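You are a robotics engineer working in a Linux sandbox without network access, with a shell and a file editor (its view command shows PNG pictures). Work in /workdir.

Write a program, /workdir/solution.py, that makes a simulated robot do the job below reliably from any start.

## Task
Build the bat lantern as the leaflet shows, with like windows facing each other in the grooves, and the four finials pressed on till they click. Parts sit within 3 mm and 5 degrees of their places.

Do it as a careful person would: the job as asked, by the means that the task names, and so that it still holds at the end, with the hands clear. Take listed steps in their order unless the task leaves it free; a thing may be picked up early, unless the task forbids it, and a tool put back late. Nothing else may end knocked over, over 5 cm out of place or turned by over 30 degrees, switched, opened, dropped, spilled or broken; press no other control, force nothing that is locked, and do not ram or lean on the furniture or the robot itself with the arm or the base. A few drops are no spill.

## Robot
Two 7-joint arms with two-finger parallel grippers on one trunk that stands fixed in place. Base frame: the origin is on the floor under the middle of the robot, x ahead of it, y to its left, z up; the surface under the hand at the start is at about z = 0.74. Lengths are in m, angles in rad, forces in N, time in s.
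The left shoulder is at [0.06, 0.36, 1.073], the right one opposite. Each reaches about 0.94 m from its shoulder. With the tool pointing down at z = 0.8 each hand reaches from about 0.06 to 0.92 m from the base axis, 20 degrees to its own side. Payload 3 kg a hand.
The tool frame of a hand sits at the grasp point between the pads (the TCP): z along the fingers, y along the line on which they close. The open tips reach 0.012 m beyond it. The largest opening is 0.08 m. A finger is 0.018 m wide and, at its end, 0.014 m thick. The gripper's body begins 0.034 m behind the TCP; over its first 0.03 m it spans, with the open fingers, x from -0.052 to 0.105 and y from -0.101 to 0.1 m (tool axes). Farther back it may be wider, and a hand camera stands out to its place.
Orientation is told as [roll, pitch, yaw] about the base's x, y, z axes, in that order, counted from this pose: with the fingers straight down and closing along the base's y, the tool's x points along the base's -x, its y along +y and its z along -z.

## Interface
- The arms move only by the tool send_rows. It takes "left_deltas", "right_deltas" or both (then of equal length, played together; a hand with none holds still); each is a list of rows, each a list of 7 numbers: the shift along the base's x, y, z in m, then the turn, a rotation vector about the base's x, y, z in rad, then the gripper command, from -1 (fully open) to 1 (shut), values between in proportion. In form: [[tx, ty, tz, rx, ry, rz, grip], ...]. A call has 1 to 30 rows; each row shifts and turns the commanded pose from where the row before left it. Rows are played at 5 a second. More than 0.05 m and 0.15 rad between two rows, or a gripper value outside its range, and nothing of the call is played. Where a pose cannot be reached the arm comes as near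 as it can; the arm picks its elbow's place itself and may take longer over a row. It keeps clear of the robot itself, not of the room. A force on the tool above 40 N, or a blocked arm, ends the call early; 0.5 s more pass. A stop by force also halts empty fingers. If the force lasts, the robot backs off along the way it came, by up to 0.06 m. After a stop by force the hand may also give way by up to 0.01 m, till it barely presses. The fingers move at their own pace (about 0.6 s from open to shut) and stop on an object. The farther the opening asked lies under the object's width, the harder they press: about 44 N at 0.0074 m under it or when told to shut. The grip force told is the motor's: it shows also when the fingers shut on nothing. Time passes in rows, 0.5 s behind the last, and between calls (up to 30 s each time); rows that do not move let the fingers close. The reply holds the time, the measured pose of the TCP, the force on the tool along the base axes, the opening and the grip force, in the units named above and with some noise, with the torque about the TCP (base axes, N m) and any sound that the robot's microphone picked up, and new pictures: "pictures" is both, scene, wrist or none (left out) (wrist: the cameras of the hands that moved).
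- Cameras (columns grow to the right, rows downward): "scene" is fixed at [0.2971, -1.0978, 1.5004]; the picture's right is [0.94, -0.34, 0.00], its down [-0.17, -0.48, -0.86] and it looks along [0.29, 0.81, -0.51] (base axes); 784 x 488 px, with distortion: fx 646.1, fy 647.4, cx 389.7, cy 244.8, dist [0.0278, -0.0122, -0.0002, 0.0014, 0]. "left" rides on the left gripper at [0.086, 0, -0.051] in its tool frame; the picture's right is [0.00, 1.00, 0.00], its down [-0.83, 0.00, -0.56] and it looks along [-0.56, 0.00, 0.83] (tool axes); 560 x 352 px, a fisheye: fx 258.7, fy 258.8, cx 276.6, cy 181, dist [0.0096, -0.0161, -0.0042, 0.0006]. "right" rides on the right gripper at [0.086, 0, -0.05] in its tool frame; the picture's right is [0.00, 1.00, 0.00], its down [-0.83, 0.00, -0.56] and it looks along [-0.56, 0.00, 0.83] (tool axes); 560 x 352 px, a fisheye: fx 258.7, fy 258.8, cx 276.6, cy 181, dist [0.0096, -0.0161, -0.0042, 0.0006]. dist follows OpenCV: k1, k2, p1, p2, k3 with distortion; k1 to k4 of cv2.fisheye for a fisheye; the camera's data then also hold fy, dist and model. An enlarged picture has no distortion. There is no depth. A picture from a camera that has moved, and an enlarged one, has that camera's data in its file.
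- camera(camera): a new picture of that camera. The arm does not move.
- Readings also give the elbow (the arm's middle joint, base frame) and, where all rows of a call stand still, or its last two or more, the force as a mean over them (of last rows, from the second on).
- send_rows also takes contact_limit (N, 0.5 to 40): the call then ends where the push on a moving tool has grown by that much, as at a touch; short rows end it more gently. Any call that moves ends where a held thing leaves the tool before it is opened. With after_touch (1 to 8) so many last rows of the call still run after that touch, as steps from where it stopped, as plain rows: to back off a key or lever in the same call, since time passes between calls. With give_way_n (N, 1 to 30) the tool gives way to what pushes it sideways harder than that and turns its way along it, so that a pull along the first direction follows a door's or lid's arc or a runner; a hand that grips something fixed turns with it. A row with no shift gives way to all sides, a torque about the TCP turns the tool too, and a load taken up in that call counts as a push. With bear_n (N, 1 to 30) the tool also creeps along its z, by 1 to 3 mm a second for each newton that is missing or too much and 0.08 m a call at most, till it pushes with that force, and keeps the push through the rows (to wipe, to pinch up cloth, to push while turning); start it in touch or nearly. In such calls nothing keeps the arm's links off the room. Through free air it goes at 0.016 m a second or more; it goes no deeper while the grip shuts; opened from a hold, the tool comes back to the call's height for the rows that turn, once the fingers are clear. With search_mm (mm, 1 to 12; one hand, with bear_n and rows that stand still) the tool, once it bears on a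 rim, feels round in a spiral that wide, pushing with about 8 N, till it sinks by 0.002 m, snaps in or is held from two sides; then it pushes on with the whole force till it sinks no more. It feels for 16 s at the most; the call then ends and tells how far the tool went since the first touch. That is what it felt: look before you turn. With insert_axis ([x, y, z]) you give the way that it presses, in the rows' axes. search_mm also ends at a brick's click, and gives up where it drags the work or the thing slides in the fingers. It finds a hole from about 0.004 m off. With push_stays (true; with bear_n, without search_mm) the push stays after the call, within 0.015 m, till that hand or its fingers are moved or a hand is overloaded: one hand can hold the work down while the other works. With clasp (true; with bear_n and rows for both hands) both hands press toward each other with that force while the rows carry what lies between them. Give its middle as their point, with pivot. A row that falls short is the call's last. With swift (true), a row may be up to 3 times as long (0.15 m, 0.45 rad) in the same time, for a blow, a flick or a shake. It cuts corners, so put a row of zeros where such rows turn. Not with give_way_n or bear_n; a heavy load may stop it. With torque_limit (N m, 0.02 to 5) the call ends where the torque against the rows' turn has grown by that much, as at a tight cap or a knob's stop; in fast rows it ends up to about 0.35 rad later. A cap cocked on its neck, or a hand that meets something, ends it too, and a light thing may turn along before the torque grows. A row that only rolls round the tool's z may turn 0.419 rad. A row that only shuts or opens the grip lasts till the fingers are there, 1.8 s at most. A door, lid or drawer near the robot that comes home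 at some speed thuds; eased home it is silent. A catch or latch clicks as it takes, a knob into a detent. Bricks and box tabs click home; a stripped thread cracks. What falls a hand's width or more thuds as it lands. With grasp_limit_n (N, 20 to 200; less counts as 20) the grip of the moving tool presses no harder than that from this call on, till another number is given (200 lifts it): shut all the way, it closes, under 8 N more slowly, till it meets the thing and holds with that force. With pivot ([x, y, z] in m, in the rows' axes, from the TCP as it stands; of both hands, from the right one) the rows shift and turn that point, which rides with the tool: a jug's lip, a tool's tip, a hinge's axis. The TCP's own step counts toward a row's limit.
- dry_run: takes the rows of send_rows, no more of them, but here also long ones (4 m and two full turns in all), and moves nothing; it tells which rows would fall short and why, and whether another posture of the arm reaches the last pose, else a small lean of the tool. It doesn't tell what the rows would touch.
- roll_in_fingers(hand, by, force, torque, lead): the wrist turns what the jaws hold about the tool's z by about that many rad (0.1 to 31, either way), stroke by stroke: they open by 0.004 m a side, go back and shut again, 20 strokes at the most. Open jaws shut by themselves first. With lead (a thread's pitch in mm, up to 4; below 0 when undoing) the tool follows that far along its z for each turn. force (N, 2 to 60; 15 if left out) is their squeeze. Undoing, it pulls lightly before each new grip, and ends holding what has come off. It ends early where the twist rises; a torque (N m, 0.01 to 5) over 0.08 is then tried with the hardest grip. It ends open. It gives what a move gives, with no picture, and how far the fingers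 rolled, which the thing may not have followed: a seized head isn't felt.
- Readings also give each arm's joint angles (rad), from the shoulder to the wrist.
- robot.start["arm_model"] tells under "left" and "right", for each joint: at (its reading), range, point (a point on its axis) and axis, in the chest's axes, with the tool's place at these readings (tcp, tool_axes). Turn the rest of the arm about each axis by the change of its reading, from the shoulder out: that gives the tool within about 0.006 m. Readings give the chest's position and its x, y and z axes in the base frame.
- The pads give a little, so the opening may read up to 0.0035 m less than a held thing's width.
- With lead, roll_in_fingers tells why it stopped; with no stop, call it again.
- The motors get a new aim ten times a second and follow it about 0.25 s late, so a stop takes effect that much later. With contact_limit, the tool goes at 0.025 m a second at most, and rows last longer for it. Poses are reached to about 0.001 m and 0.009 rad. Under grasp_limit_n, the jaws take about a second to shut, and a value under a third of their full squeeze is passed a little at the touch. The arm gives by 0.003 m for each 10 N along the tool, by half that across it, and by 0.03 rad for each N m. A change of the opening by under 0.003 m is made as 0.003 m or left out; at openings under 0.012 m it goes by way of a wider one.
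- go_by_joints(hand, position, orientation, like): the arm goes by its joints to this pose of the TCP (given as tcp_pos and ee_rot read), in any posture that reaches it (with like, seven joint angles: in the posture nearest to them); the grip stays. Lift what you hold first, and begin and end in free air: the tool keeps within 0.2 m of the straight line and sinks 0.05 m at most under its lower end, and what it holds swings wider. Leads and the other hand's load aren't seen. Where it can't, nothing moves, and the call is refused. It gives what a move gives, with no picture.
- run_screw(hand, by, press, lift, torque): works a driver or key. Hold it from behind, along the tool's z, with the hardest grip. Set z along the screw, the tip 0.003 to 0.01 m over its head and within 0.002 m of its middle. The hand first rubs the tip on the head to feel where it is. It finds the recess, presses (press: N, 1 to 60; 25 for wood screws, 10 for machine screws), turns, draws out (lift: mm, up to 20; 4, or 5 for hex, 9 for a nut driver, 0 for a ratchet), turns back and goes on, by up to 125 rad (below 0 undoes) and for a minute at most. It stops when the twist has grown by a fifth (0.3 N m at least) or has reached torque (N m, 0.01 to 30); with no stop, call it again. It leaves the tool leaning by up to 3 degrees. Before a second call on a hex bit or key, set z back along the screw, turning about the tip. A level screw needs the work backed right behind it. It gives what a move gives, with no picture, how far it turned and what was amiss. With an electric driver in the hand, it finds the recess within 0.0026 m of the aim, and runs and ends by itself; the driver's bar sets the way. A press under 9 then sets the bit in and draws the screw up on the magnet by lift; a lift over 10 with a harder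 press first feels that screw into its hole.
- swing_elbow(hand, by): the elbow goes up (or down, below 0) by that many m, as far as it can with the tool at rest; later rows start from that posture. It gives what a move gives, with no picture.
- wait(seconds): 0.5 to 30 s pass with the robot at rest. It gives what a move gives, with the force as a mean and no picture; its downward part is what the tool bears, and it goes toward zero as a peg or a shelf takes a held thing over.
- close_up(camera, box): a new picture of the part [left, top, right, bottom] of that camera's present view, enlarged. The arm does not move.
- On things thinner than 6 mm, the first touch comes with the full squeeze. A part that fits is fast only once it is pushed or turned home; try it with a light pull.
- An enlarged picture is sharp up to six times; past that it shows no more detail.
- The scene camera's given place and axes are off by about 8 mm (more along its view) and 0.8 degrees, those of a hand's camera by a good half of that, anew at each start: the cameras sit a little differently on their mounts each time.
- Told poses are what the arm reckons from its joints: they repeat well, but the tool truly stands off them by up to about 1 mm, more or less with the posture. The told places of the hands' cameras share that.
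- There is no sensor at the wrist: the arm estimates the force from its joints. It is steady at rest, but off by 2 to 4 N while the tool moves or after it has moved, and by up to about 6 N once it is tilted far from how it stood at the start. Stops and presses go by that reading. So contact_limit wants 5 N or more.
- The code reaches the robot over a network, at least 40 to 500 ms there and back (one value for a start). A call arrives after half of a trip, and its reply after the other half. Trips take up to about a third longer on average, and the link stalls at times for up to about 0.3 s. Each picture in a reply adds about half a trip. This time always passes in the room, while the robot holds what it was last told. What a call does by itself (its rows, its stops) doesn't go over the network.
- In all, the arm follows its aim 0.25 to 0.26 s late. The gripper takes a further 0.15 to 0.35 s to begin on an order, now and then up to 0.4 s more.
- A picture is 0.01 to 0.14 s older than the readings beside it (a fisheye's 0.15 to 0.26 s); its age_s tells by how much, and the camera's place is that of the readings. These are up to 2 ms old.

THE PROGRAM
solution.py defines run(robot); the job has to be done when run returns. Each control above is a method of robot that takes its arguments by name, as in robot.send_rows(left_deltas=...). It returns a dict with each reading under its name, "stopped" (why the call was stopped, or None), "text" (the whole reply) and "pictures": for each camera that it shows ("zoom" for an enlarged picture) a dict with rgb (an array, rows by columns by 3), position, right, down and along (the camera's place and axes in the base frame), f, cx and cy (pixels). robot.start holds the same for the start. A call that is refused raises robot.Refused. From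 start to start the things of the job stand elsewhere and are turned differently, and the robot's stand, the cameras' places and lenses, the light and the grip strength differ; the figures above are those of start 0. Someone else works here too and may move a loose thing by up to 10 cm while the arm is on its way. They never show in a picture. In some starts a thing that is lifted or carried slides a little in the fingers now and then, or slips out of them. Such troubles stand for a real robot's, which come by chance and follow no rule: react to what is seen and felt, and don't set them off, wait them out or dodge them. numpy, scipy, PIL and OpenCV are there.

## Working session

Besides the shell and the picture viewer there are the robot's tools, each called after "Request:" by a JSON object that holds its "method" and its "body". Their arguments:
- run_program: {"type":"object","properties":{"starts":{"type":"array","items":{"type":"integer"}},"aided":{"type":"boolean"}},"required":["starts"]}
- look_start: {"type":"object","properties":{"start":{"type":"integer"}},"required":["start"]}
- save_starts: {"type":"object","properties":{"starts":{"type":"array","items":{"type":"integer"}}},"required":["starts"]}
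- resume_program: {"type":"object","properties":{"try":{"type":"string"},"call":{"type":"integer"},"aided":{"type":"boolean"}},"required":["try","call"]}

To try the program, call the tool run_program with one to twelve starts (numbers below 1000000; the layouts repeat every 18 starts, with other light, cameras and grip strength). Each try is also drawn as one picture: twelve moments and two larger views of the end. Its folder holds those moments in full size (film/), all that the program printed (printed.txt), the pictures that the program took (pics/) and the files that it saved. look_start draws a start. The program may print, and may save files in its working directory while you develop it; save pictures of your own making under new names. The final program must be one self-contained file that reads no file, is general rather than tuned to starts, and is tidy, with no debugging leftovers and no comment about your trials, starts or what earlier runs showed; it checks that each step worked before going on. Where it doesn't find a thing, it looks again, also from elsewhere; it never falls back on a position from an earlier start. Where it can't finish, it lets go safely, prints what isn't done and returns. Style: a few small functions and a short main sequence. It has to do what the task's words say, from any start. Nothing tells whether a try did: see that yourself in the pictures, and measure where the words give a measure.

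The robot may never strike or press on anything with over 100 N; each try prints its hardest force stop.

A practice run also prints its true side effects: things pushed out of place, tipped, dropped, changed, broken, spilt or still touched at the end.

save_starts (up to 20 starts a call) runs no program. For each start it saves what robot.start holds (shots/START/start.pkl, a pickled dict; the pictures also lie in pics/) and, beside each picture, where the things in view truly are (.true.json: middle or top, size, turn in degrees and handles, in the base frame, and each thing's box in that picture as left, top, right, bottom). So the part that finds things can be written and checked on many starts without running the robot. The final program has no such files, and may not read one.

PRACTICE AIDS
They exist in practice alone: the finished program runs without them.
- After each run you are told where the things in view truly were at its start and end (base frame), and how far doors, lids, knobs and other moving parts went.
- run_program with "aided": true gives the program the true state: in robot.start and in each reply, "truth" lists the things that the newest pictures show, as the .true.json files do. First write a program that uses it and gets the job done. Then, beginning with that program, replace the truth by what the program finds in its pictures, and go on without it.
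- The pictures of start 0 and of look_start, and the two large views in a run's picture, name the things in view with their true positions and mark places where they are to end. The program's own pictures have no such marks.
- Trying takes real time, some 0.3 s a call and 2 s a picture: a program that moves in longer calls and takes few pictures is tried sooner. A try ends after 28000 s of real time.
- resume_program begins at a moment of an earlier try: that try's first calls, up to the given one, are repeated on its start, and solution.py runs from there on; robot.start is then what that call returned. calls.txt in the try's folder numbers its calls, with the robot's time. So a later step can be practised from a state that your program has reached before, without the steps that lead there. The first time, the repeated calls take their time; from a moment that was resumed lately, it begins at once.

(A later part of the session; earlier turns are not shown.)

```bash
cd /workdir; ls; tail -40 solution.py; wc -l src/*.py solution.py
```

```text
dev
pics
runs
shots
solution.py
src
start0
def _wrapf(name, before=None, after=None):
    inner = globals()[name]
    def outer(*a, **k):
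        if before: L(name, before(*a, **k))
        out = inner(*a, **k)
        if after and (text := after(out, *a, **k)): L('  ->', name, text)
        return out
    globals()[name] = outer
def _state(s, p, due):
    arms = [{k: (v if k != 'lens' else {**v, 'rgb': np.asarray(v['rgb']).shape}) for k, v in vars(a).items() if k not in ('robot', 'part')} for a in s.arms]
    parts = [dict(place=q.place, last_seen=q.last_seen, seated=q.seated, snapped=q.snapped, grasps=q.grasps, tries=q.tries - (q is p)) for q in s.parts]
    _dump('states.pkl', dict(call=_S.get('calls', 0), arms=arms, parts=parts, board=s.board, working=[s.arms.index(a) for a in s.working], name=p.kind.name))
    return '=========== %s #%d try %d call %d' % (p.kind.name, s.parts.index(p), p.tries, _S.get('calls', 0))
_wrapf('advance', _state, lambda o, b, p, due: 'SEATED' if p.seated else 'off %.1f' % (apart(p.shape, p.place, b.seat_of(p)) / MM) if p.place is not None and b.over_base(p.middle()) else '')
_wrapf('plan_for', None, lambda o, b, p, *a: _plan(p, o) if traceback.extract_stack()[-4].name != 'shut_in_later' and traceback.extract_stack()[-3].name != 'shut_in_later' else '')
_wrapf('best_sweep', None, lambda o, *a: o and '%s %s pull %s' % (o[0].side, _show(o[1]), _r(o[2] / MM)))
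_wrapf('pick', None, lambda o, b, p, pl: 'w %.4f' % pl.arm.opening)
_wrapf('aim', None, lambda o, b, arm, *a: 'goal ' + _show(o) + ' hold ' + _show(arm.hold))
_wrapf('push_in', None, lambda o, arm, goal: '%s off %s' % (o, _d(goal, arm.tool @ arm.hold)))
_wrapf('slide_in', None, lambda o, arm, goal, *a: '%s off %s' % (o, _d(goal, arm.tool @ arm.hold)))
_wrap(Bench, 'find_board', None, lambda s, o, g: _show(o) + ' moved ' + _d(g, o))
_wrap(Bench, 'search', lambda s, ps, *a: [p.kind.name for p in ps])
_wrap(Arm, 'calibrate', None, lambda s, o, *a: 'mount ' + _show(s.mount) + ' base ' + _show(o) + _truth(BASE, o))
_run = run
def run(robot):
    t0 = time.time()
    try: _run(_Robot(robot))
    except Exception: L(traceback.format_exc()); builtins.print(traceback.format_exc()[-700:])
    L('END real %.0f s cpu %.0f' % (time.time() - t0, time.process_time()))

import base64
_ST = pickle.loads(base64.b64decode(b'gASVozUAAAAAAAB9lCiMBGNhbGyUTTQCjARhcm1zlF2UKH2UKIwEc2lkZZSMBGxlZnSUjARzaWdulEsBjARncmlwlEc/2j1wo9cKPowEaG9sZJSMFm51bXB5Ll9jb3JlLm11bHRpYXJyYXmUjAxfcmVjb25zdHJ1Y3SUk5SMBW51bXB5lIwHbmRhcnJheZSTlEsAhZRDAWKUh5RSlChLAUsESwSGlGgNjAVkdHlwZZSTlIwCZjiUiYiHlFKUKEsDjAE8lE5OTkr/////Sv////9LAHSUYolDgGtdoe4bzua/utLVspLwfr/t7BZmb3LmvwBvZdyoQ14/1mLQhvVrg7+f2q9ZoP/vP2mgwwxYkVK/AIg8m84dLL/qGoxBPnLmP1UYdu548Hc/umn//W3O5r/AQ4pR/eaRPwAAAAAAAAAAAAAAAAAAAAAAAAAAAAAAAAAAAAAAAPA/lHSUYowFd2lkdGiURz+L2lEZzgdfjAVtb3VudJRoDGgPSwCFlGgRh5RSlChLAUsESwSGlGgZiUOA6FKkR/L/7z/7jS64WARqP8pmdKOGXlw/z6izjDFANL+puqm+H/9pv2TAyUTz/+8/KzGdLeyTV79gyDwCwL1Yv0aCyr2mcVy/JfEZC9Z8Vz/MSkWv+v/vP1TE2nFvyV2/AAAAAAAAAAAAAAAAAAAAAAAAAAAAAAAAAAAAAAAA8D+UdJRijANtYXSUaAxoD0sAhZRoEYeUUpQoSwFLA4WUaBaMAmY0lImIh5RSlChLA2gaTk5OSv////9K/////0sAdJRiiUMMgJCVO8TMkj7hxLq/lHSUYowHc25hcHBlZJSJjAR0b29slGgMaA9LAIWUaBGHlFKUKEsBSwRLBIaUaBmJQ4BqB8JmsVLhv2BURXoVleg/TgtGYc7f1T8aEt+pWlvZP4jrCGzr0OQ/d3Ods5p85D83OAV39Cbav9SJnK+SN9Q/yZW0Ig4M4b8UKGeS+mlSP5TTsmDOFOu/CjEUfpSC8T8AAAAAAAAAAAAAAAAAAAAAAAAAAAAAAAAAAAAAAADwP5R0lGKMBmpvaW50c5RoDGgPSwCFlGgRh5RSlChLAUsHhZRoGYlDOFg5tMh2vr+/SgwCK4cW7b/TTWIQWDm0PxSuR+F6FAdAy6FFtvP95D/HSzeJQWDtP/p+arx0k/S/lHSUYowHb3BlbmluZ5RHP5gqmTC+De2MBGF4ZXOUaAxoD0sAhZRoEYeUUpQoSwFLB0sDhpRoGYlDqAAAAAAAAAAAAAAAAAAAAAAAAAAAAADwv36QwedtNb0/Oyew54DK7z8AAAAAAAAAADLuKzbyiq0/kQAagK8Ie7/Swb08LPLvv7SA930YGM4/k+KXryca7z9GNeOSNxV9PxiSY1o8LOy/nJUFtLnayj+L+oc7HTjbP3j6EklAqM0/P3uwExQh7z//+9eJzTY6vxlPBvIoqVO/nrFcGgXwRj8Umuv5/f/vP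5R0lGKMBnBpdm90c5RoDGgPSwCFlGgRh5RSlChLAUsHSwOGlGgZiUOodQKaCBuerj9GJXUCmgjXP89m1edqK/E/dQKaCBuerj9GJXUCmgjXP89m1edqK/E/lPYGX5hMpT9eukkMAivXPw6cM6K0N/Y/xY8xdy0hvz+wA+eMKO3VP9BE2PD0SvY/uECC4seY3z9L6gQ0ETbQP451cRsN4PQ/uECC4seY3z9L6gQ0ETbQP451cRsN4PQ/Q61p3nGK4j9cIEHxY8zNP3xhMlUwKvM/lHSUYowMZmlyc3Rfam9pbnRzlGgMaA9LAIWUaBGHlFKUKEsBSweFlGgZiUM4IbByaJHtvD8ZBFYOLbKtv1g5tMh2vr8/JQaBlUOLAEA730+Nl26CP6rx0k1iEPI/wcqhRbbzzT+UdJRijApmaXJzdF90b29slGgMaA9LAIWUaBGHlFKUKEsBSwRLBIaUaBmJQ4BL64Sc9//vv2ItsRtNYmC/ftXv9UpiYD/LEMe6uI3iP2TU7/VKYmC/Ry9Czvv/7z8jNmkp9sbQPm3n+6nx0s0/fC6xG01iYL8AAAAAAGw0vEcvQs77/++/VHQkl/+Q8T8AAAAAAAAAAAAAAAAAAAAAAAAAAAAAAAAAAAAAAADwP5R0lGKMBmxpbWl0c5RoDGgPSwCFlGgRh5RSlChLAUsHSwKGlGgZiUNw4xk09E/wBcDjGTT0T/AFQJpH/mDgufm/mkf+YOC5+T/jGTT0T/AFwOMZNPRP8AVAzczMzMzM5D/Zd0Xwv1UHQOMZNPRP8AXA4xk09E/wBUAAAAAAAADQP/HXZI16CAhADVTGv884DMByv0NRoE//P5R0lGKMBGxlbnOUfZQojAhwb3NpdGlvbpRoDGgPSwCFlGgRh5RSlChLAUsDhZRoGYlDGOPHmLuWkN8/9UpZhjjWzT/l8h/Sb1/yP5R0lGKMBXJpZ2h0lGgMaA9LAIWUaBGHlFKUKEsBSwOFlGgZiUMY/Knx0k1iYL8AAAAAAADwP/yp8dJNYlC/lHSUYowEZG93bpRoDGgPSwCFlGgRh5RSlChLAUsDhZRoGYlDGB04Z0Rpb+o/L26jAbwFYj/VeOkmMQjiP5R0lGKMBWFsb25nlGgMaA9LAIWUaBGHlFKUKEsBSwOFlGgZiUMY1XjpJjEI4j8tQxzr4jY6Px04Z0Rpb+q/lHSUYowBZpRHQHArMzMzMzOMAmN4lEdAcUmZmZmZmowCY3mUR0BmoAAAAAAAjAJmeZRHQHAszMzMzM2MBGRpc3SUaAxoD0sAhZRoEYeUUpQoSwFLBIWUaBmJQyBhMlUwKqmDPz/G3LWEfJC/FYxK6gQ0cb9hMlUwKqlDP5R0lGKMBW1vZGVslIwHZmlzaGV5ZZSMBWFnZV9zlEc/yfvnbItDlowDcmdilE1gAU0wAksDh5R1jANleWWUaAxoD0sAhZRoEYeUUpQoSwFLBEsEhpRoGYlDgN410zIzevg+UTKQW7l46r9y8fT4s/rhv1wmp5jGJLY/Y8U9C///7z9NK/74JzVCP88mSZRDckm/AGbZtYfnMT9gAd22uUdPP9PEtGWz+uG/erMNmLh46j8A89aWt+SpvwAAAAAAAAAAAAAAAAAAAAAAAAAAAAAAAAAAAAAAAPA/lHSUYnV9lChoBYwFcmlnaHSUaAdK/////2gIRz/DhR64UeuIaAloDGgPSwCFlGgRh5RSlChLAUsESwSGlGgZiUOA////////77+Sr7HUnt+LPF4BqdFb8KS8AGipXHOxE79hV7QUuYmEPP///////+8/cFoDPiD+aTwAAAAAAACwPJfJflG5pqA8xFxjDGpAZTwAAAAAAADwv7D5FMdUtak/AAAAAAAAAAAAAAAAAAAAAAAAAAAAAAAAAAAAAAAA8D+UdJRiaB5HP4gqmTC+De1oH2gMaA9LAIWUaBGHlFKUKEsBSwRLBIaUaBmJQ4BLxruu5P/vP0LJd6Ihvio/Eh7pw8DjdD9pQGrCfip3P3NhAFWTYTC/mCJF4qr/7z80odWfw3GCP7TrsTNLXjg/fOfO8pvhdL86SDD6XnKCv7HKqqyP/+8/h+ZTTRaUd78AAAAAAAAAAAAAAAAAAAAAAAAAAAAAAAAAAAAAAADwP5R0lGJoJmgMaA9LAIWUaBGHlFKUKEsBSwOFlGgtiUMMYAEpvQAOmD6Sfru/lHSUYmgxiWgyaAxoD0sAhZRoEYeUUpQoSwFLBEsEhpRoGYlDgPHs9PILm++/9w++q30BxL+RZ1loh7iAv7raiv1l9+Q/Ye/Ce1cDxL+P27LGDpvvP2pqKmC84Xs/MEymCkYlpb/+vLLY+Kt8PzVTgxAoYoA/9BVcg4n/779fKcsQx7ruPwAAAAAAAAAAAAAAAAAAAAAAA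AAAAAAAAAAAAAAAAPA/lHSUYmg5aAxoD0sAhZRoEYeUUpQoSwFLB4WUaBmJQzj0/dR46SbBP0oMAiuHFuE/i2zn+6nx2j+PwvUoXI/6P7x0kxgEVs6/qvHSTWIQ8D8Sg8DKoUXeP5R0lGJoQEc/oU47zTWoWGhBaAxoD0sAhZRoEYeUUpQoSwFLB0sDhpRoGYlDqAAAAAAAAAAAAAAAAAAAAAAAAAAAAADwP2aKesUcmda/gNnv81Tw7T8AAAAAAAAAAJ/N+ypiubu/0srnTLjwpL8/bbWO7MjvPyWjEYrfPNy/eHb4MfC27D86eLsKO/CGv4pHWyb0Iuc//QdhK2dH1j+to5uxRxjjvxceZpsbwtu/m1DSjV/V7D+628eoOzcaP3B2UOLiNiq/AAAAAAAAAACUOEP1///vv5R0lGJoSGgMaA9LAIWUaBGHlFKUKEsBSwdLA4aUaBmJQ6h1ApoIG56uP86I0t7gC9e/z2bV52or8T91ApoIG56uP86I0t7gC9e/z2bV52or8T8tQxzr4jaaP6wcWmQ739e//tR46SYx9j8Cmggbnl65Pzy9UpYhjtW/8tJNYhBY9j97pSxDHOvaP8WPMXctIce/Itv5fmq88z97pSxDHOvaP8WPMXctIce/Itv5fmq88z94nKIjufzfP8VtNIC3QMK/oBov3SQG8j+UdJRiaE9oDGgPSwCFlGgRh5RSlChLAUsHhZRoGYlDOLTIdr6fGtc/cT0K16Nwvb/6fmq8dJO4PwRWDi2ynQJAeekmMQisjD9t5/up8dLtPyPb+X5qvNw/lHSUYmhWaAxoD0sAhZRoEYeUUpQoSwFLBEsEhpRoGYlDgEcvQs77/++/YC2xG01iYL+3euDiI6ahPOJYF7fRAOA/YC2xG01iYL9HL0LO+//vPxffMOuUEhI8LUMc6+I2wr8HXBQzJqahvAAAAAAAAAAAAAAAAAAA8L8kKH6MuWvwPwAAAAAAAAAAAAAAAAAAAAAAAAAAAAAAAAAAAAAAAPA/lHSUYmhdaAxoD0sAhZRoEYeUUpQoSwFLB0sChpRoGYlDcOMZNPRP8AXA4xk09E/wBUCaR/5g4Ln5v5pH/mDgufk/4xk09E/wBcDjGTT0T/AFQM3MzMzMzOQ/2XdF8L9VB0DjGTT0T/AFwOMZNPRP8AVAAAAAAAAA0D/x12SNeggIQA1Uxr/POAzAcr9DUaBP/z+UdJRiaGR9lCiMCHBvc2l0aW9ulGgMaA9LAIWUaBGHlFKUKEsBSwOFlGgZiUMYTKYKRiV12j8LtaZ5xynCv+QUHcnlP/E/lHSUYowFcmlnaHSUaAxoD0sAhZRoEYeUUpQoSwFLA4WUaBmJQxiSy39Iv31dvwAAAAAAAPA/LUMc6+I2Gr+UdJRijARkb3dulGgMaA9LAIWUaBGHlFKUKEsBSwOFlGgZiUMYEFg5tMh26j9fB84ZUdpbP1r1udqK/eE/lHSUYowFYWxvbmeUaAxoD0sAhZRoEYeUUpQoSwFLA4WUaBmJQxha9bnaiv3hP/yp8dJNYlA/EFg5tMh26r+UdJRiaIJHQHArMzMzMzOMAmN4lEdAcUmZmZmZmowCY3mUR0BmoAAAAAAAjAJmeZRHQHAszMzMzM2MBGRpc3SUaAxoD0sAhZRoEYeUUpQoSwFLBIWUaBmJQyBhMlUwKqmDPz/G3LWEfJC/FYxK6gQ0cb9hMlUwKqlDP5R0lGKMBW1vZGVslIwHZmlzaGV5ZZSMBWFnZV9zlEc/yl41P3ztkWiQTWABTTACSwOHlHVokmgMaA9LAIWUaBGHlFKUKEsBSwRLBIaUaBmJQ4DzmaVdSGUev8CM6LfKduq/jc0S5Yv94b/wNdhL6DG2P8Q44fj//+8/iZwG0zaQAL8H7VW2CPEkvwC+UygFykI/AaAHPzz7HT9hKQTri/3hv0OQ/LPKduo/AJjdk4eFqr8AAAAAAAAAAAAAAAAAAAAAAAAAAAAAAAAAAAAAAADwP5R0lGJ1ZYwFcGFydHOUXZQofZQojAVwbGFjZZRoDGgPSwCFlGgRh5RSlChLAUsESwSGlGgZiUOAX5x402zl7z92+szThZq0vwJnmNs5VAs/f8Vko0js5D94A9l/hZq0P3ct27ts5e8/0EB+bX0LND/ZMdNRuvWIv1aK+pXAEhS/YL/ceHW0M78qhijm///vPyiiwCxR4Oc/AAAAAAAAAAAAAAAAAAAAAAAAAAAAAAAAAAAAAAAA8D+UdJRijAlsYXN0X3NlZW6UTowGc2VhdGVklIhoMYmMBmdyYXNwc5RdlIwFdHJpZXOUSwF1fZQoagsBAABoDGgPSwCFlGgRh5RSlChLAUsESwSGlGgZiUOA/nSjokfs7z+4z4JfFrqxvwQyyNEvW24/Jumh0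gPv5D810LvkBbqxP2VJlgxW7O8/7oKpkVC/OT+tC6gJMG+Iv/ugLuiVgW6/u3QIPBO9Ib/VI49w8f/vP2CZ+1H2Neg/AAAAAAAAAAAAAAAAAAAAAAAAAAAAAAAAAAAAAAAA8D+UdJRiahIBAABoDGgPSwCFlGgRh5RSlChLAUsESwSGlGgZiUOADcO2xKr/7z97pL1EhBBQv0UFRHu/WoI/LE0MmFPP5D8RTYRWNsFMP0ZNM9V0/+8/geMWMV+Ghz9L1Pi0N+q5P1M8ilJXYIK/1BIS+gCCh7//D0tpIf/vPx4H7cL63+c/AAAAAAAAAAAAAAAAAAAAAAAAAAAAAAAAAAAAAAAA8D+UdJRiahMBAACIaDGJahQBAABdlGgMaA9LAIWUaBGHlFKUKEsBSwRLBIaUaBmJQ4DDt3zEGwHfvzsjWzk1uuu/nQdAjOfavj8eTDLEEs7kPxhQQAod4Oq/yZObVQHz3z+3DO0/aEjLP1znSiDpz7k/D12bLnJXz7+5kezXTqRgP2iN2QOdBu+/FKKuOYPx6D8AAAAAAAAAAAAAAAAAAAAAAAAAAAAAAAAAAAAAAADwP5R0lGJhahYBAABLAXV9lChqCwEAAGgMaA9LAIWUaBGHlFKUKEsBSwRLBIaUaBmJQ4CSsz2hK+HvP2Y6bL5GMLa/GJdZaxXqOz/603yPZU/mP9EUzOJBMLY/cq5mayvh7z9uiiRu74VFP0IUeCeb06i/ezTSzFOKP7/X2mqRgjtEv62+fFv//+8/tFM5KMgb6D8AAAAAAAAAAAAAAAAAAAAAAAAAAAAAAAAAAAAAAADwP5R0lGJqEgEAAGgMaA9LAIWUaBGHlFKUKEsBSwRLBIaUaBmJQ4CAjArkN/bvPwtmtgPP+qi/WkwM1Y6oZD+IWORfkGPkPzFEfc2e+qg/jPHGTD727z+sj6x50ZVEPyfayx5zxsM/tHB8M4niZL8x7EP8eIdAv/no+er4/+8/8qwV21Pe5z8AAAAAAAAAAAAAAAAAAAAAAAAAAAAAAAAAAAAAAADwP5R0lGJqEwEAAIhoMYlqFAEAAF2UaAxoD0sAhZRoEYeUUpQoSwFLBEsEhpRoGYlDgICMCuQ39u+/C2a2A8/6qL9ASwzVjqhkvxyn8ZB5ZeQ/MUR9zZ76qL+M8cZMPvbvP3WPrHnRlUS/PL8XlFrIwz+ab3wzieJkPzHsQ/x4h0C/+ej56vj/77+nbr3CFdTqPwAAAAAAAAAAAAAAAAAAAAAAAAAAAAAAAAAAAAAAAPA/lHSUYmFqFgEAAEsBdX2UKGoLAQAAaAxoD0sAhZRoEYeUUpQoSwFLBEsEhpRoGYlDgBvjAKmd5O8/JFRXRc3otL+H8/eXt3FdPzarOw2JGOY/yD8BYPXotD/5SuvenuTvP4o6DJM4SlW/aE0iBK0JoD91GPWEXZtbv3hIQiWun1c/tqzG1/r/7z+89BMJURnoPwAAAAAAAAAAAAAAAAAAAAAAAAAAAAAAAAAAAAAAAPA/lHSUYmoSAQAAaAxoD0sAhZRoEYeUUpQoSwFLBEsEhpRoGYlDgJ3ZZJAm9u8/Ruz1YygKqb9pdtKQArBrP3Z7K8DJyeY/tDxsuR4KqT9QYXmOMvbvP7Ttv0D/ACY/ud2wedQ1xD8Pnc8Rv7hrv2CKVYR3/cO+dNcG/vP/7z8z+61XV97nPwAAAAAAAAAAAAAAAAAAAAAAAAAAAAAAAAAAAAAAAPA/lHSUYmoTAQAAiGgxiWoUAQAAXZRoDGgPSwCFlGgRh5RSlChLAUsESwSGlGgZiUOAndlkkCb2779G7PVjKAqpv0910pACsGu/P0c/ZFnM5j+0PGy5Hgqpv1BheY4y9u8/1+y/QP8AJr97mgi9VjbEP/WbzxG/uGs/YIpVhHf9w7501wb+8//vv0B0ssoY1Oo/AAAAAAAAAAAAAAAAAAAAAAAAAAAAAAAAAAAAAAAA8D+UdJRiYWoWAQAASwF1fZQoagsBAABoDGgPSwCFlGgRh5RSlChLAUsESwSGlGgZiUOAp6XMuuDR7z+Eb4uBayC7vwLj4HMDJkM/N08P5QfA4z+kLg7ngCC7P/uOBYjX0e8/54mo3wtLaL9yB8J5KQCsvx+aV4HafDG/TAzXceSpaD9RH7Nr9v/vP9VI6Bs9G+g/AAAAAAAAAAAAAAAAAAAAAAAAAAAAAAAAAAAAAAAA8D+UdJRiahIBAABoDGgPSwCFlGgRh5RSlChLAUsESwSGlGgZiUOAq67fjZz27z9bQdMZZHOovzyZO5AhL2o/aF80JTlI5D+uGFqgLnOoP0KzExin9u8/e3LDy6HHQj+h50wi9rfMP25IflXhYGq/2IZ2OXKDO78DgWTx9P/vP93iFQBa3uc/AAAAAAAAAAAAAAAAA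AAAAAAAAAAAAAAAAAAAAAAA8D+UdJRiahMBAACIaDGJahQBAABdlGgMaA9LAIWUaBGHlFKUKEsBSwRLBIaUaBmJQ4Crrt+NnPbvv1tB0xlkc6i/Ipg7kCEvar/rZFkvpUrkP64YWqAuc6i/QrMTGKf27z9FcsPLocdCv/3KBteyucw/VEd+VeFgaj/YhnY5coM7vwOBZPH0/++/R0OdiRvU6j8AAAAAAAAAAAAAAAAAAAAAAAAAAAAAAAAAAAAAAADwP5R0lGJhahYBAABLAXV9lChqCwEAAGgMaA9LAIWUaBGHlFKUKEsBSwRLBIaUaBmJQ4DvwiEnWOfvP2hbIPCU1rO/uMgpHju4Yj8WMpirqYrjP28AZMMG17M/4z8fxlLn7z8tYi8qIPZovxnuLi19XZk/zqQ+9Jq6YL/gpOs/SlZqP24m/snw/+8/4ieHkBEY6D8AAAAAAAAAAAAAAAAAAAAAAAAAAAAAAAAAAAAAAADwP5R0lGJqEgEAAGgMaA9LAIWUaBGHlFKUKEsBSwRLBIaUaBmJQ4CeRlQ2gPbvP5Wok5x9iKi/5D5oH1Uhcz9luKeWzLDmPyacb34ZiKg/xJC30pb27z8qevzOx4hIP5NhAN9mKs0/QXj7VVNBc7+fZNj9UCxBv/QnDIro/+8/WI9Xn2re5z8AAAAAAAAAAAAAAAAAAAAAAAAAAAAAAAAAAAAAAADwP5R0lGJqEwEAAIhoMYlqFAEAAF2UaAxoD0sAhZRoEYeUUpQoSwFLBEsEhpRoGYlDgJ5GVDaA9u+/laiTnH2IqL9XPmgfVSFzv4+mUphWtOY/JpxvfhmIqL/EkLfSlvbvP/R5/M7HiEi/VD/i16sszT+0d/tVU0FzP59k2P1QLEG/9CcMiuj/77+uwyYDK9TqPwAAAAAAAAAAAAAAAAAAAAAAAAAAAAAAAAAAAAAAAPA/lHSUYmFqFgEAAEsBdX2UKGoLAQAAaAxoD0sAhZRoEYeUUpQoSwFLBEsEhpRoGYlDgLQN9tE7+bS/uWUkuSTk7788obk2Of2Bv5PXQrvAPeY/0pnevm/k7z9plE44afq0vx69JFum7Vs/xHN04ihzgb+tNiDXL9Bjv3GEwUCCpIG/ZVKPDKz/7z/biJ/LlV7oPwAAAAAAAAAAAAAAAAAAAAAAAAAAAAAAAAAAAAAAAPA/lHSUYmoSAQAAaAxoD0sAhZRoEYeUUpQoSwFLBEsEhpRoGYlDgAP59pqXIKe/L0XZ7Bbt77/s+aJ9JPapPzR+ENyGZ+Y/Foqc7KL37z9hp1G1hR2nv7quQYdmV1o/x0oi4AYZxL+qBSYTzHNGP0qKYETg+Kk/M7XejXP17z8+Kkf7BN/nPwAAAAAAAAAAAAAAAAAAAAAAAAAAAAAAAAAAAAAAAPA/lHSUYmoTAQAAiGgxiWoUAQAAXZRoDGgPSwCFlGgRh5RSlChLAUsESwSGlGgZiUOAAvn2mpcgpz8vRdnsFu3vv+35on0k9qm/kl+NxMuJ5j8Wipzsovfvv2GnUbWFHae/hqxBh2ZXWr8kk+U2rhTEvxIKJhPMc0a/SopgROD4qT8ztd6Nc/Xvv6wtGjz9geo/AAAAAAAAAAAAAAAAAAAAAAAAAAAAAAAAAAAAAAAA8D+UdJRiYWoWAQAASwF1fZQoagsBAABoDGgPSwCFlGgRh5RSlChLAUsESwSGlGgZiUOAStLd0xDZt7+jr/k7NNzvv/yaMBMflnq/h7OoPMyp4z/bI8ruVdzvP7ysAFJF2re/iyn9ZFc3ZT8QJLXSqfaNv5efsWzrE2q/XSBMgYJ7eb91S/DJzP/vP4K5yZ3lYOg/AAAAAAAAAAAAAAAAAAAAAAAAAAAAAAAAAAAAAAAA8D+UdJRiahIBAABoDGgPSwCFlGgRh5RSlChLAUsESwSGlGgZiUOAC9/Hi9p2p7+wTtLgAu3vvwPLLA8uwak/pf4iDgOk6D+cJPuOY/fvP9rOMrjLaKe/g2vfMpbhaj9EAHUSAbLDv4P8QxnH6U+/pglX1vXNqT9xEKbQlfXvP3k1VtcY3+c/AAAAAAAAAAAAAAAAAAAAAAAAAAAAAAAAAAAAAAAA8D+UdJRiahMBAACIaDGJahQBAABdlGgMaA9LAIWUaBGHlFKUKEsBSwRLBIaUaBmJQ4AK38eL2nanP7BO0uAC7e+/BMssDy7Bqb+mtH4NAsboP5wk+45j9++/2s4yuMtop79pat8yluFqv9zuAiYiqcO/G/hDGcfpTz+mCVfW9c2pP3EQptCV9e+/tRHA6xOC6j8AAAAAAAAAAAAAAAAAAAAAAAAAAAAAAAAAAAAAAADwP5R0lGJhahYBAABLAXV9lChqCwEAAGgMaA9LAIWUaBGHlFKUKEsBSwRLBIaUaBmJQ4DCX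mv64t7vPwsXRBpN9ba/EnAQYk6jdL8xi2liPdvkP2R9Jo/M+LY/RQh+mmXe7z9i5qVuNsmHP28U34R6fZs/2kO6lHdJcD+JJQkTpZ2IvxJEBO5X/+8/7wGarG1f6D8AAAAAAAAAAAAAAAAAAAAAAAAAAAAAAAAAAAAAAADwP5R0lGJqEgEAAGgMaA9LAIWUaBGHlFKUKEsBSwRLBIaUaBmJQ4C0d6jn2S+ov5bVoLHs7O+/27gQWfAvqT/M5LlNLZLmP/sd97O49u8/xk+Anf5MqL+IGkHDPIhrv/l4dPaFC9G/75R75DBMdz++sRpm0xOpP0hJDAMJ9u8/S5tTcGng5z8AAAAAAAAAAAAAAAAAAAAAAAAAAAAAAAAAAAAAAADwP5R0lGJqEwEAAIhoMYlqFAEAAF2UaAxoD0sAhZRoEYeUUpQoSwFLBEsEhpRoGYlDgLN3qOfZL6g/ltWgsezs77/cuBBZ8C+pvzGzOZVss+Y/+x33s7j277/GT4Cd/kyov6IbQcM8iGs/ojUA7BAQ0b98lXvkMEx3v76xGmbTE6k/SEkMAwn2779Cs7IFboPqPwAAAAAAAAAAAAAAAAAAAAAAAAAAAAAAAAAAAAAAAPA/lHSUYmFqFgEAAEsBdX2UKGoLAQAAaAxoD0sAhZRoEYeUUpQoSwFLBEsEhpRoGYlDgAoiy1qm5O8/plomEGTftL8kplUWOpJxv+PwJwWZC+U/9A5m29TftD+4wudztuTvP1wsTphwM1c/MKvatY6Kqr+K4K5nLQpxP6VUckzC2ly/dHK8mer/7z/f0+fuRmDoPwAAAAAAAAAAAAAAAAAAAAAAAAAAAAAAAAAAAAAAAPA/lHSUYmoSAQAAaAxoD0sAhZRoEYeUUpQoSwFLBEsEhpRoGYlDgGt1txymt6i/pIGQe3H277+y8c6HWTVSv0Axm+gCzug/UcjKEWj27z9Y8X82FLiov1Jxyj5/wWk/Go1HlzHj0L8sTwwpVCpqv/JsRDqMZk+/Yb39VvT/7z/hnMnwHd/nPwAAAAAAAAAAAAAAAAAAAAAAAAAAAAAAAAAAAAAAAPA/lHSUYmoTAQAAiGgxiWoUAQAAXZRoDGgPSwCFlGgRh5RSlChLAUsESwSGlGgZiUOAa3W3HKa3qD+kgZB7cfbvv5fxzodZNVI/UMrAoELN6D9RyMoRaPbvv1jxfzYUuKi/OHDKPn/Bab9ryvap8d7QvxJODClUKmo/8mxEOoxmT79hvf1W9P/vv5WqwwT0guo/AAAAAAAAAAAAAAAAAAAAAAAAAAAAAAAAAAAAAAAA8D+UdJRiYWoWAQAASwF1fZQoagsBAABoDGgPSwCFlGgRh5RSlChLAUsESwSGlGgZiUOAbnyzPkTk7z+YlYnCEgy1v/3j1Uznphg/ihvHHKDr5D9ZiVWUDQy1P41o3shA5O8/2q4tCwj7XT8Xi3Gqp+mIv+2mqEloADC/Xwylsp7AXb/xGsp6/P/vP0xadr3Vbes/AAAAAAAAAAAAAAAAAAAAAAAAAAAAAAAAAAAAAAAA8D+UdJRiahIBAABoDGgPSwCFlGgRh5RSlChLAUsESwSGlGgZiUOAmLnXt3b27z9ItFQ75rGov/TvTUgovEY/RwsZ3pA54z/oM0Dz6rGoP3WbISx39u8/NwkMYIaPKL/WT5ASw8HEv9EKVmmRaUa/a73YHBbrLD9Hylp1///vP3tem22MQ+g/AAAAAAAAAAAAAAAAAAAAAAAAAAAAAAAAAAAAAAAA8D+UdJRiahMBAACIaDGJahQBAABdlGgMaA9LAIWUaBGHlFKUKEsBSwRLBIaUaBmJQ4A/tFQ75rGoP5i517d29u+/KvBNSCi8Rr/vYhYtMu7hP3WbISx39u+/3zNA8+qxqL/YGgxgho8oP0n3JvzKAcW/D8/YHBbrLL/RClZpkWlGP0fKWnX//++/88lxo+iW6D8AAAAAAAAAAAAAAAAAAAAAAAAAAAAAAAAAAAAAAADwP5R0lGJhahYBAABLAXV9lChqCwEAAGgMaA9LAIWUaBGHlFKUKEsBSwRLBIaUaBmJQ4BGXfDawu/vP69P2X0hEbC/BmwdFNkNc78hewlPJE/mP/S7a02yE7A/zlJH3YLv7z8fSm6XWwuCP/wlIrHAxai/d3wL9zHAcD9NQffdXZuCv0yTDuiX/+8/v1H+QhGL6z8AAAAAAAAAAAAAAAAAAAAAAAAAAAAAAAAAAAAAAADwP5R0lGJqEgEAAGgMaA9LAIWUaBGHlFKUKEsBSwRLBIaUaBmJQ4AV3N6hC+jvP/qMRAIuN7O/S/A30fldjT/mx9yJvE3dP3ywSi4+NrM/nO4FpePo7z992lV0hB5ZP8DflOem/cE/YLDK/BmFjb9Wvsrgiqg9v7om2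eol/+8/xNqDou+t5z8AAAAAAAAAAAAAAAAAAAAAAAAAAAAAAAAAAAAAAADwP5R0lGJqEwEAAIhoMYhqFAEAAF2UKGgMaA9LAIWUaBGHlFKUKEsBSwRLBIaUaBmJQ4CGQXxeupmUv51JgrJK7+8/ys1Ss7QEr7+PmJSmz4nnP3FiTzMuues/WBnvvuhNir9Tc2ik7vPfv2+RZAmazrU/OcrXT//v379rR7zr+gGwv7OSwKeWqOu/e3bz0V1v6D8AAAAAAAAAAAAAAAAAAAAAAAAAAAAAAAAAAAAAAADwP5R0lGJoDGgPSwCFlGgRh5RSlChLAUsESwSGlGgZiUOAbhzvPklu6r8k1Z4figjivxHwN9H5XY2/1xVEjQZR3T/UK+Mq3Ajiv4JMp04Tb+o/P9lVdIQeWb9Xv4f1Wv7BPz11ZX5GB4o/XYPzoSTqez+6JtnqJf/vv13IrLWcIOg/AAAAAAAAAAAAAAAAAAAAAAAAAAAAAAAAAAAAAAAA8D+UdJRiZWoWAQAASwJ1fZQoagsBAABoDGgPSwCFlGgRh5RSlChLAUsESwSGlGgZiUOA6aSMGW7o7z85QfMqcl2zv967DRu6D3Q/bcLUEjUb5j+g5OKHSF+zPwRNq0hf6O8/5hEDe1rTd79zPQ+VHjOgP/wym+yHM3K/QibYRXBGeT9Az9ldw//vP8Xe/z1Vies/AAAAAAAAAAAAAAAAAAAAAAAAAAAAAAAAAAAAAAAA8D+UdJRiahIBAABoDGgPSwCFlGgRh5RSlChLAUsESwSGlGgZiUOAO13Jxi747z+zMB+NgVWjP7KPJ/kveZY/gYXYq6pR3T/YSqun44Ojv0pFYpIB+e8/nCpOPIhRkD8XeaXplPDBPzVO21iG1pW/uyBu/NQokb8S2w+D/PzvP+cwqXS0ruc/AAAAAAAAAAAAAAAAAAAAAAAAAAAAAAAAAAAAAAAA8D+UdJRiahMBAACIaDGIahQBAABdlChoDGgPSwCFlGgRh5RSlChLAUsESwSGlGgZiUOAXoucH0xj7r9UrgaHS/fTP2Rmmkpxop6/n3f/jaAL5j8N34Y6vg7UP5+kJHrGP+4/M/F5FpE0t7//yB+THXTRPzSxt3mTrLA+1A1MWb5vuL/7ZHbbl9rvv1a7OzecXug/AAAAAAAAAAAAAAAAAAAAAAAAAAAAAAAAAAAAAAAA8D+UdJRiaAxoD0sAhZRoEYeUUpQoSwFLBEsEhpRoGYlDgAahEdVstus/eB3XMlAGJz8U5mRQGADgv6cObyeso90/OdJ1l/EImz/9Zv8atPTvv5GJJvuKO6c/l9JqJ3oHlT8/CNw7w/Tfvwb7MJn14Kq/+dmoH66s67+6VzBoGzzoPwAAAAAAAAAAAAAAAAAAAAAAAAAAAAAAAAAAAAAAAPA/lHSUYmgMaA9LAIWUaBGHlFKUKEsBSwRLBIaUaBmJQ4CMWX/YYUrsvxPZgApi4N2/k48n+S95lr8usZ9is1bdPzdBSW0v3N2/klYsd4tM7D+MKk48iFGQv7u2dHLk98E/jzy51fN9mz9y1nJhVYhvvxLbD4P8/O+/329qyFkh6D8AAAAAAAAAAAAAAAAAAAAAAAAAAAAAAAAAAAAAAADwP5R0lGJlahYBAABLA3V9lChqCwEAAGgMaA9LAIWUaBGHlFKUKEsBSwRLBIaUaBmJQ4BKQJDcldzvPyLXoQaLlLe/OmPa/KSAiD9h246za8DjP1tnu6b+hrc/UyxW/yrc7z8jhrOOOzeRP6I7IsCMJqy/qOH5chyRi7+9HTPH8AOQv8HXG3pB/u8/oaeFF+GM6z8AAAAAAAAAAAAAAAAAAAAAAAAAAAAAAAAAAAAAAADwP5R0lGJqEgEAAGgMaA9LAIWUaBGHlFKUKEsBSwRLBIaUaBmJQ4C4ObadthaRv7xDwdYj/u8/vSkd/akiiz9rvXHTATTdPzPIBZya/u+/BTRxHJ4xkb8qlDY6lW1/P38vhfhQgMI/nKyEtYQqgD99pL7VWN6Kv9O3mysK/+8/Blfysv2t5z8AAAAAAAAAAAAAAAAAAAAAAAAAAAAAAAAAAAAAAADwP5R0lGJqEwEAAIhoMYhqFAEAAF2UKGgMaA9LAIWUaBGHlFKUKEsBSwRLBIaUaBmJQ4D6OAYaSvW8v8uo/b1NI+8/ZjWYJvy2yb/iXE0Eo3roP7DoXVLmYeY/qPSmuxtdzD/WbEYbI77lP3z1Dz2hqtM/tjrqtt2U5j9uUH5q6Uuwv4UroqrflOa/IfMjKEBv6D8AAAAAAAAAAAAAAAAAAAAAAAAAAAAAAAAAAAAAAADwP5R0lGJoDGgPSwCFlGgRh5RSlChLAUsESwSGlGgZiUOAXsOyZDn5678cV1sIWhHfv38pHf2pIou/vu0x2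gs33T8tlLEBXBDfvzCjad4L+us/5ZM2OpVtf7/+RXkT1oPCP9+zIxsVWo8/Vnp6EW8cMr/Tt5srCv/vv4lBqWKqIOg/AAAAAAAAAAAAAAAAAAAAAAAAAAAAAAAAAAAAAAAA8D+UdJRiZWoWAQAASwJ1fZQoagsBAABoDGgPSwCFlGgRh5RSlChLAUsESwSGlGgZiUOAjwByfqnw7z95HPhoNkyvv/wI0KjVPWE/r5ew+NqL4z8fQOjhF0mvP7KsNihJ8O8/EY9xpJxhhD/mGcu7RxSZPx/Vb7ckMWa/KR+HpmoUhL9SYMaAk//vP4W1sVY+ius/AAAAAAAAAAAAAAAAAAAAAAAAAAAAAAAAAAAAAAAA8D+UdJRiahIBAABoDGgPSwCFlGgRh5RSlChLAUsESwSGlGgZiUOAo2N+iU7VsD+Plzk70O3vP1Jt+YNBn4U/OLSwqcvn3T8lAI1KQO7vv+MMrCOH07A/Ci+Tjb+9Zz+CBO9tT1W4vzXrK0z6AGI/Q250aCz3hb/kYoBPgv/vP7qQDM64rec/AAAAAAAAAAAAAAAAAAAAAAAAAAAAAAAAAAAAAAAA8D+UdJRiahMBAACIaDGIahQBAABdlChoDGgPSwCFlGgRh5RSlChLAUsESwSGlGgZiUOADMgMYQjk5D9PPn3zRKTmP8Capc4BUNG/n/SJuTiF5T+va4KDeVPiP5OC6uN2O+a/y/dsDiTZ27+UtDLCTNvUP/VRw7dqu9+/EVYeXP2HwD+LzdSlDnvrv+AHIb4Lfeg/AAAAAAAAAAAAAAAAAAAAAAAAAAAAAAAAAAAAAAAA8D+UdJRiaAxoD0sAhZRoEYeUUpQoSwFLBEsEhpRoGYlDgAGkypf/O9e/H0leCgau5r9ENlNSOlvjv9/MYXqsCd8/mvMfbKUW1r+ITpRHsJHmPxS8PubP0OO/YEY0Rizjxj811zwwKrLrPy3sdSQdbZC/zGDZTlwF4L/hhZIbZCvoPwAAAAAAAAAAAAAAAAAAAAAAAAAAAAAAAAAAAAAAAPA/lHSUYmgMaA9LAIWUaBGHlFKUKEsBSwRLBIaUaBmJQ4CkRnFUssXtv9Zng67pRNA/gTG0qJPn0L/layzDSh/fP7qK+s9Z784/ktTOTHby7j8kmHBXYle0P6JfUI6yP8Y/xRtVJiCk0T+ML9bLh6qEP86NCsI1wu6/9glCGTcs6D8AAAAAAAAAAAAAAAAAAAAAAAAAAAAAAAAAAAAAAADwP5R0lGJoDGgPSwCFlGgRh5RSlChLAUsESwSGlGgZiUOAIITN75H2zb811QIZZ+PrP82fCqLek9u/J9lIF2V93T+y6DqqzqXlPws8fuOkt90/kKnkt8BK4j+46umQIKCXP36EpDAhWOY/nRnWlSwvxL9/iVhnKVjmv4F4D4w8Ueg/AAAAAAAAAAAAAAAAAAAAAAAAAAAAAAAAAAAAAAAA8D+UdJRiaAxoD0sAhZRoEYeUUpQoSwFLBEsEhpRoGYlDgCqrL/xlmeq/M2vhIGfJ4b8XbfmDQZ+Fv/xIjJw36t0/9ugw3G3J4b9Jw4B+45nqP20uk42/vWe/YVi8uKZSuL/nvA/s7kWFP2CNn+raVmw/5GKAT4L/779OmlgsZyDoPwAAAAAAAAAAAAAAAAAAAAAAAAAAAAAAAAAAAAAAAPA/lHSUYmVqFgEAAEsKdX2UKGoLAQAATmoSAQAAaAxoD0sAhZRoEYeUUpQoSwFLBEsEhpRoGYlDgPDs9PILm+8/+A++q30BxL/jZ1loh7iAP4ev2UtJ9uQ/Ye/Ce1cDxD+O27LGDpvvP0NqKmC84Xu/Xc/SAGa1pL+CvbLY+Kt8vzBTgxAoYoA/9BVcg4n/7z8m6+K2x/nsPwAAAAAAAAAAAAAAAAAAAAAAAAAAAAAAAAAAAAAAAPA/lHSUYmoTAQAAiWgxiWoUAQAAXZRoDGgPSwCFlGgRh5RSlChLAUsESwSGlGgZiUOA9I1v43yx4r+fjk8+q/jpv4cZG2qpKHy/B1ScX5965T8nNqcdHLXpv6FgPzOjduI/StvZSNjbwj97kGuwFyzYvxbtvBOnmL2/Utfmv3hytz9w92Y1Z6bvvxrrrTwIeOk/AAAAAAAAAAAAAAAAAAAAAAAAAAAAAAAAAAAAAAAA8D+UdJRiYWoWAQAASwF1ZYwFYm9hcmSUaAxoD0sAhZRoEYeUUpQoSwFLBEsEhpRoGYlDgN1tKn+t9u8/pgKpJD9rqL8RsayZY2kXP2LjcfCF5+Q/uUcRrj1rqD+HEoxOrfbvP9bqXdxwyzw/gAQwRzgVhr+qDtHj1uAcv7qffmaXezy/xL4Jyv//7z/1inLVM97nPwAAAAAAAAAAAAAAAAAAAAAAAAAAAAAAAAAAAAAAAPA/lHSUY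owHd29ya2luZ5RdlEsBYYwEbmFtZZSMBHJvb2aUdS4='))
_S['calls'] = _ST['call']
def _init(self, robot):
    self.robot, self.arms, self.parts = robot, [], lantern_parts()
    for d in _ST['arms']:
        a = Arm.__new__(Arm); vars(a).update(d, robot=robot, part=None); a.lens['rgb'] = np.zeros(a.lens['rgb'], np.uint8); self.arms.append(a)
    for q, d in zip(self.parts, _ST['parts']): vars(q).update(d)
    self.base, self.board, self.working = self.parts[0], _ST['board'], [self.arms[i] for i in _ST['working']]
Bench.__init__ = _init
   178 src/a_geo.py
   141 src/b_shapes.py
   230 src/c_see.py
   206 src/d_arm.py
   179 src/e_plan.py
   518 src/f_job.py
  1588 solution.py
  3040 total
```

Request:
{"method": "resume_program", "body": {"try": "020_start61", "call": 564, "aided": true}}

```text
start 61: the program ran to its end; ended at 1159 s after 34 calls; force stops 1, the hardest at 40 N; side effects: none; picture: runs/023_start61/film.png
truly, at the start (base frame, m): lantern base middle [0.654, -0.01, 0.754], turned -87.0 degrees; pillar candle middle [0.651, 0.101, 0.775], turned -6.0 degrees; grooved post middle [0.633, 0.224, 0.804], turned -87.0 degrees; bat window middle [0.702, -0.158, 0.791], turned -87.0 degrees; grooved post middle [0.636, 0.154, 0.804], turned -87.0 degrees; bat window middle [0.772, -0.154, 0.791], turned -87.0 degrees; grooved post middle [0.708, 0.228, 0.804], turned -87.0 degrees; star window middle [0.707, -0.268, 0.791], turned -87.0 degrees; grooved post middle [0.711, 0.158, 0.804], turned -87.0 degrees; star window middle [0.775, -0.264, 0.791], turned -87.0 degrees; top frame middle [0.601, -0.163, 0.758], turned -87.0 degrees; lantern roof middle [0.671, -0.374, 0.771], turned -126.0 degrees; finial middle [0.687, 0.272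, 0.753], turned 72.0 degrees; finial middle [0.735, 0.085, 0.753], turned -1.0 degrees; finial middle [0.672, 0.324, 0.753], turned -45.0 degrees; finial middle [0.764, 0.309, 0.753], turned 13.0 degrees
truly, at the end (base frame, m): lantern base middle [0.654, -0.012, 0.754], turned -85.0 degrees; pillar candle middle [0.655, -0.012, 0.785], turned -31.0 degrees; grooved post middle [0.618, -0.055, 0.811], turned -85.0 degrees; bat window middle [0.694, -0.008, 0.807], turned -85.0 degrees; grooved post middle [0.698, -0.049, 0.811], turned -85.0 degrees; bat window middle [0.614, -0.015, 0.807], turned -86.0 degrees; grooved post middle [0.611, 0.025, 0.811], turned -86.0 degrees; star window middle [0.651, 0.028, 0.807], turned -175.0 degrees; grooved post middle [0.691, 0.031, 0.811], turned -175.0 degrees; star window middle [0.658, -0.052, 0.807], turned -175.0 degrees; top frame middle [0.655, -0.012, 0.857], turned -85.0 degrees; lantern roof middle [0.655, -0.012, 0.879], turned -175.0 degrees; finial middle [0.691, 0.031, 0.871], turned 19.0 degrees; finial middle [0.698, -0.049, 0.871], turned 22.0 degrees; finial middle [0.611, 0.025, 0.871], turned -164.0 degrees; finial middle [0.618, -0.055, 0.871], turned 74.0 degrees
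The lantern is built.
```

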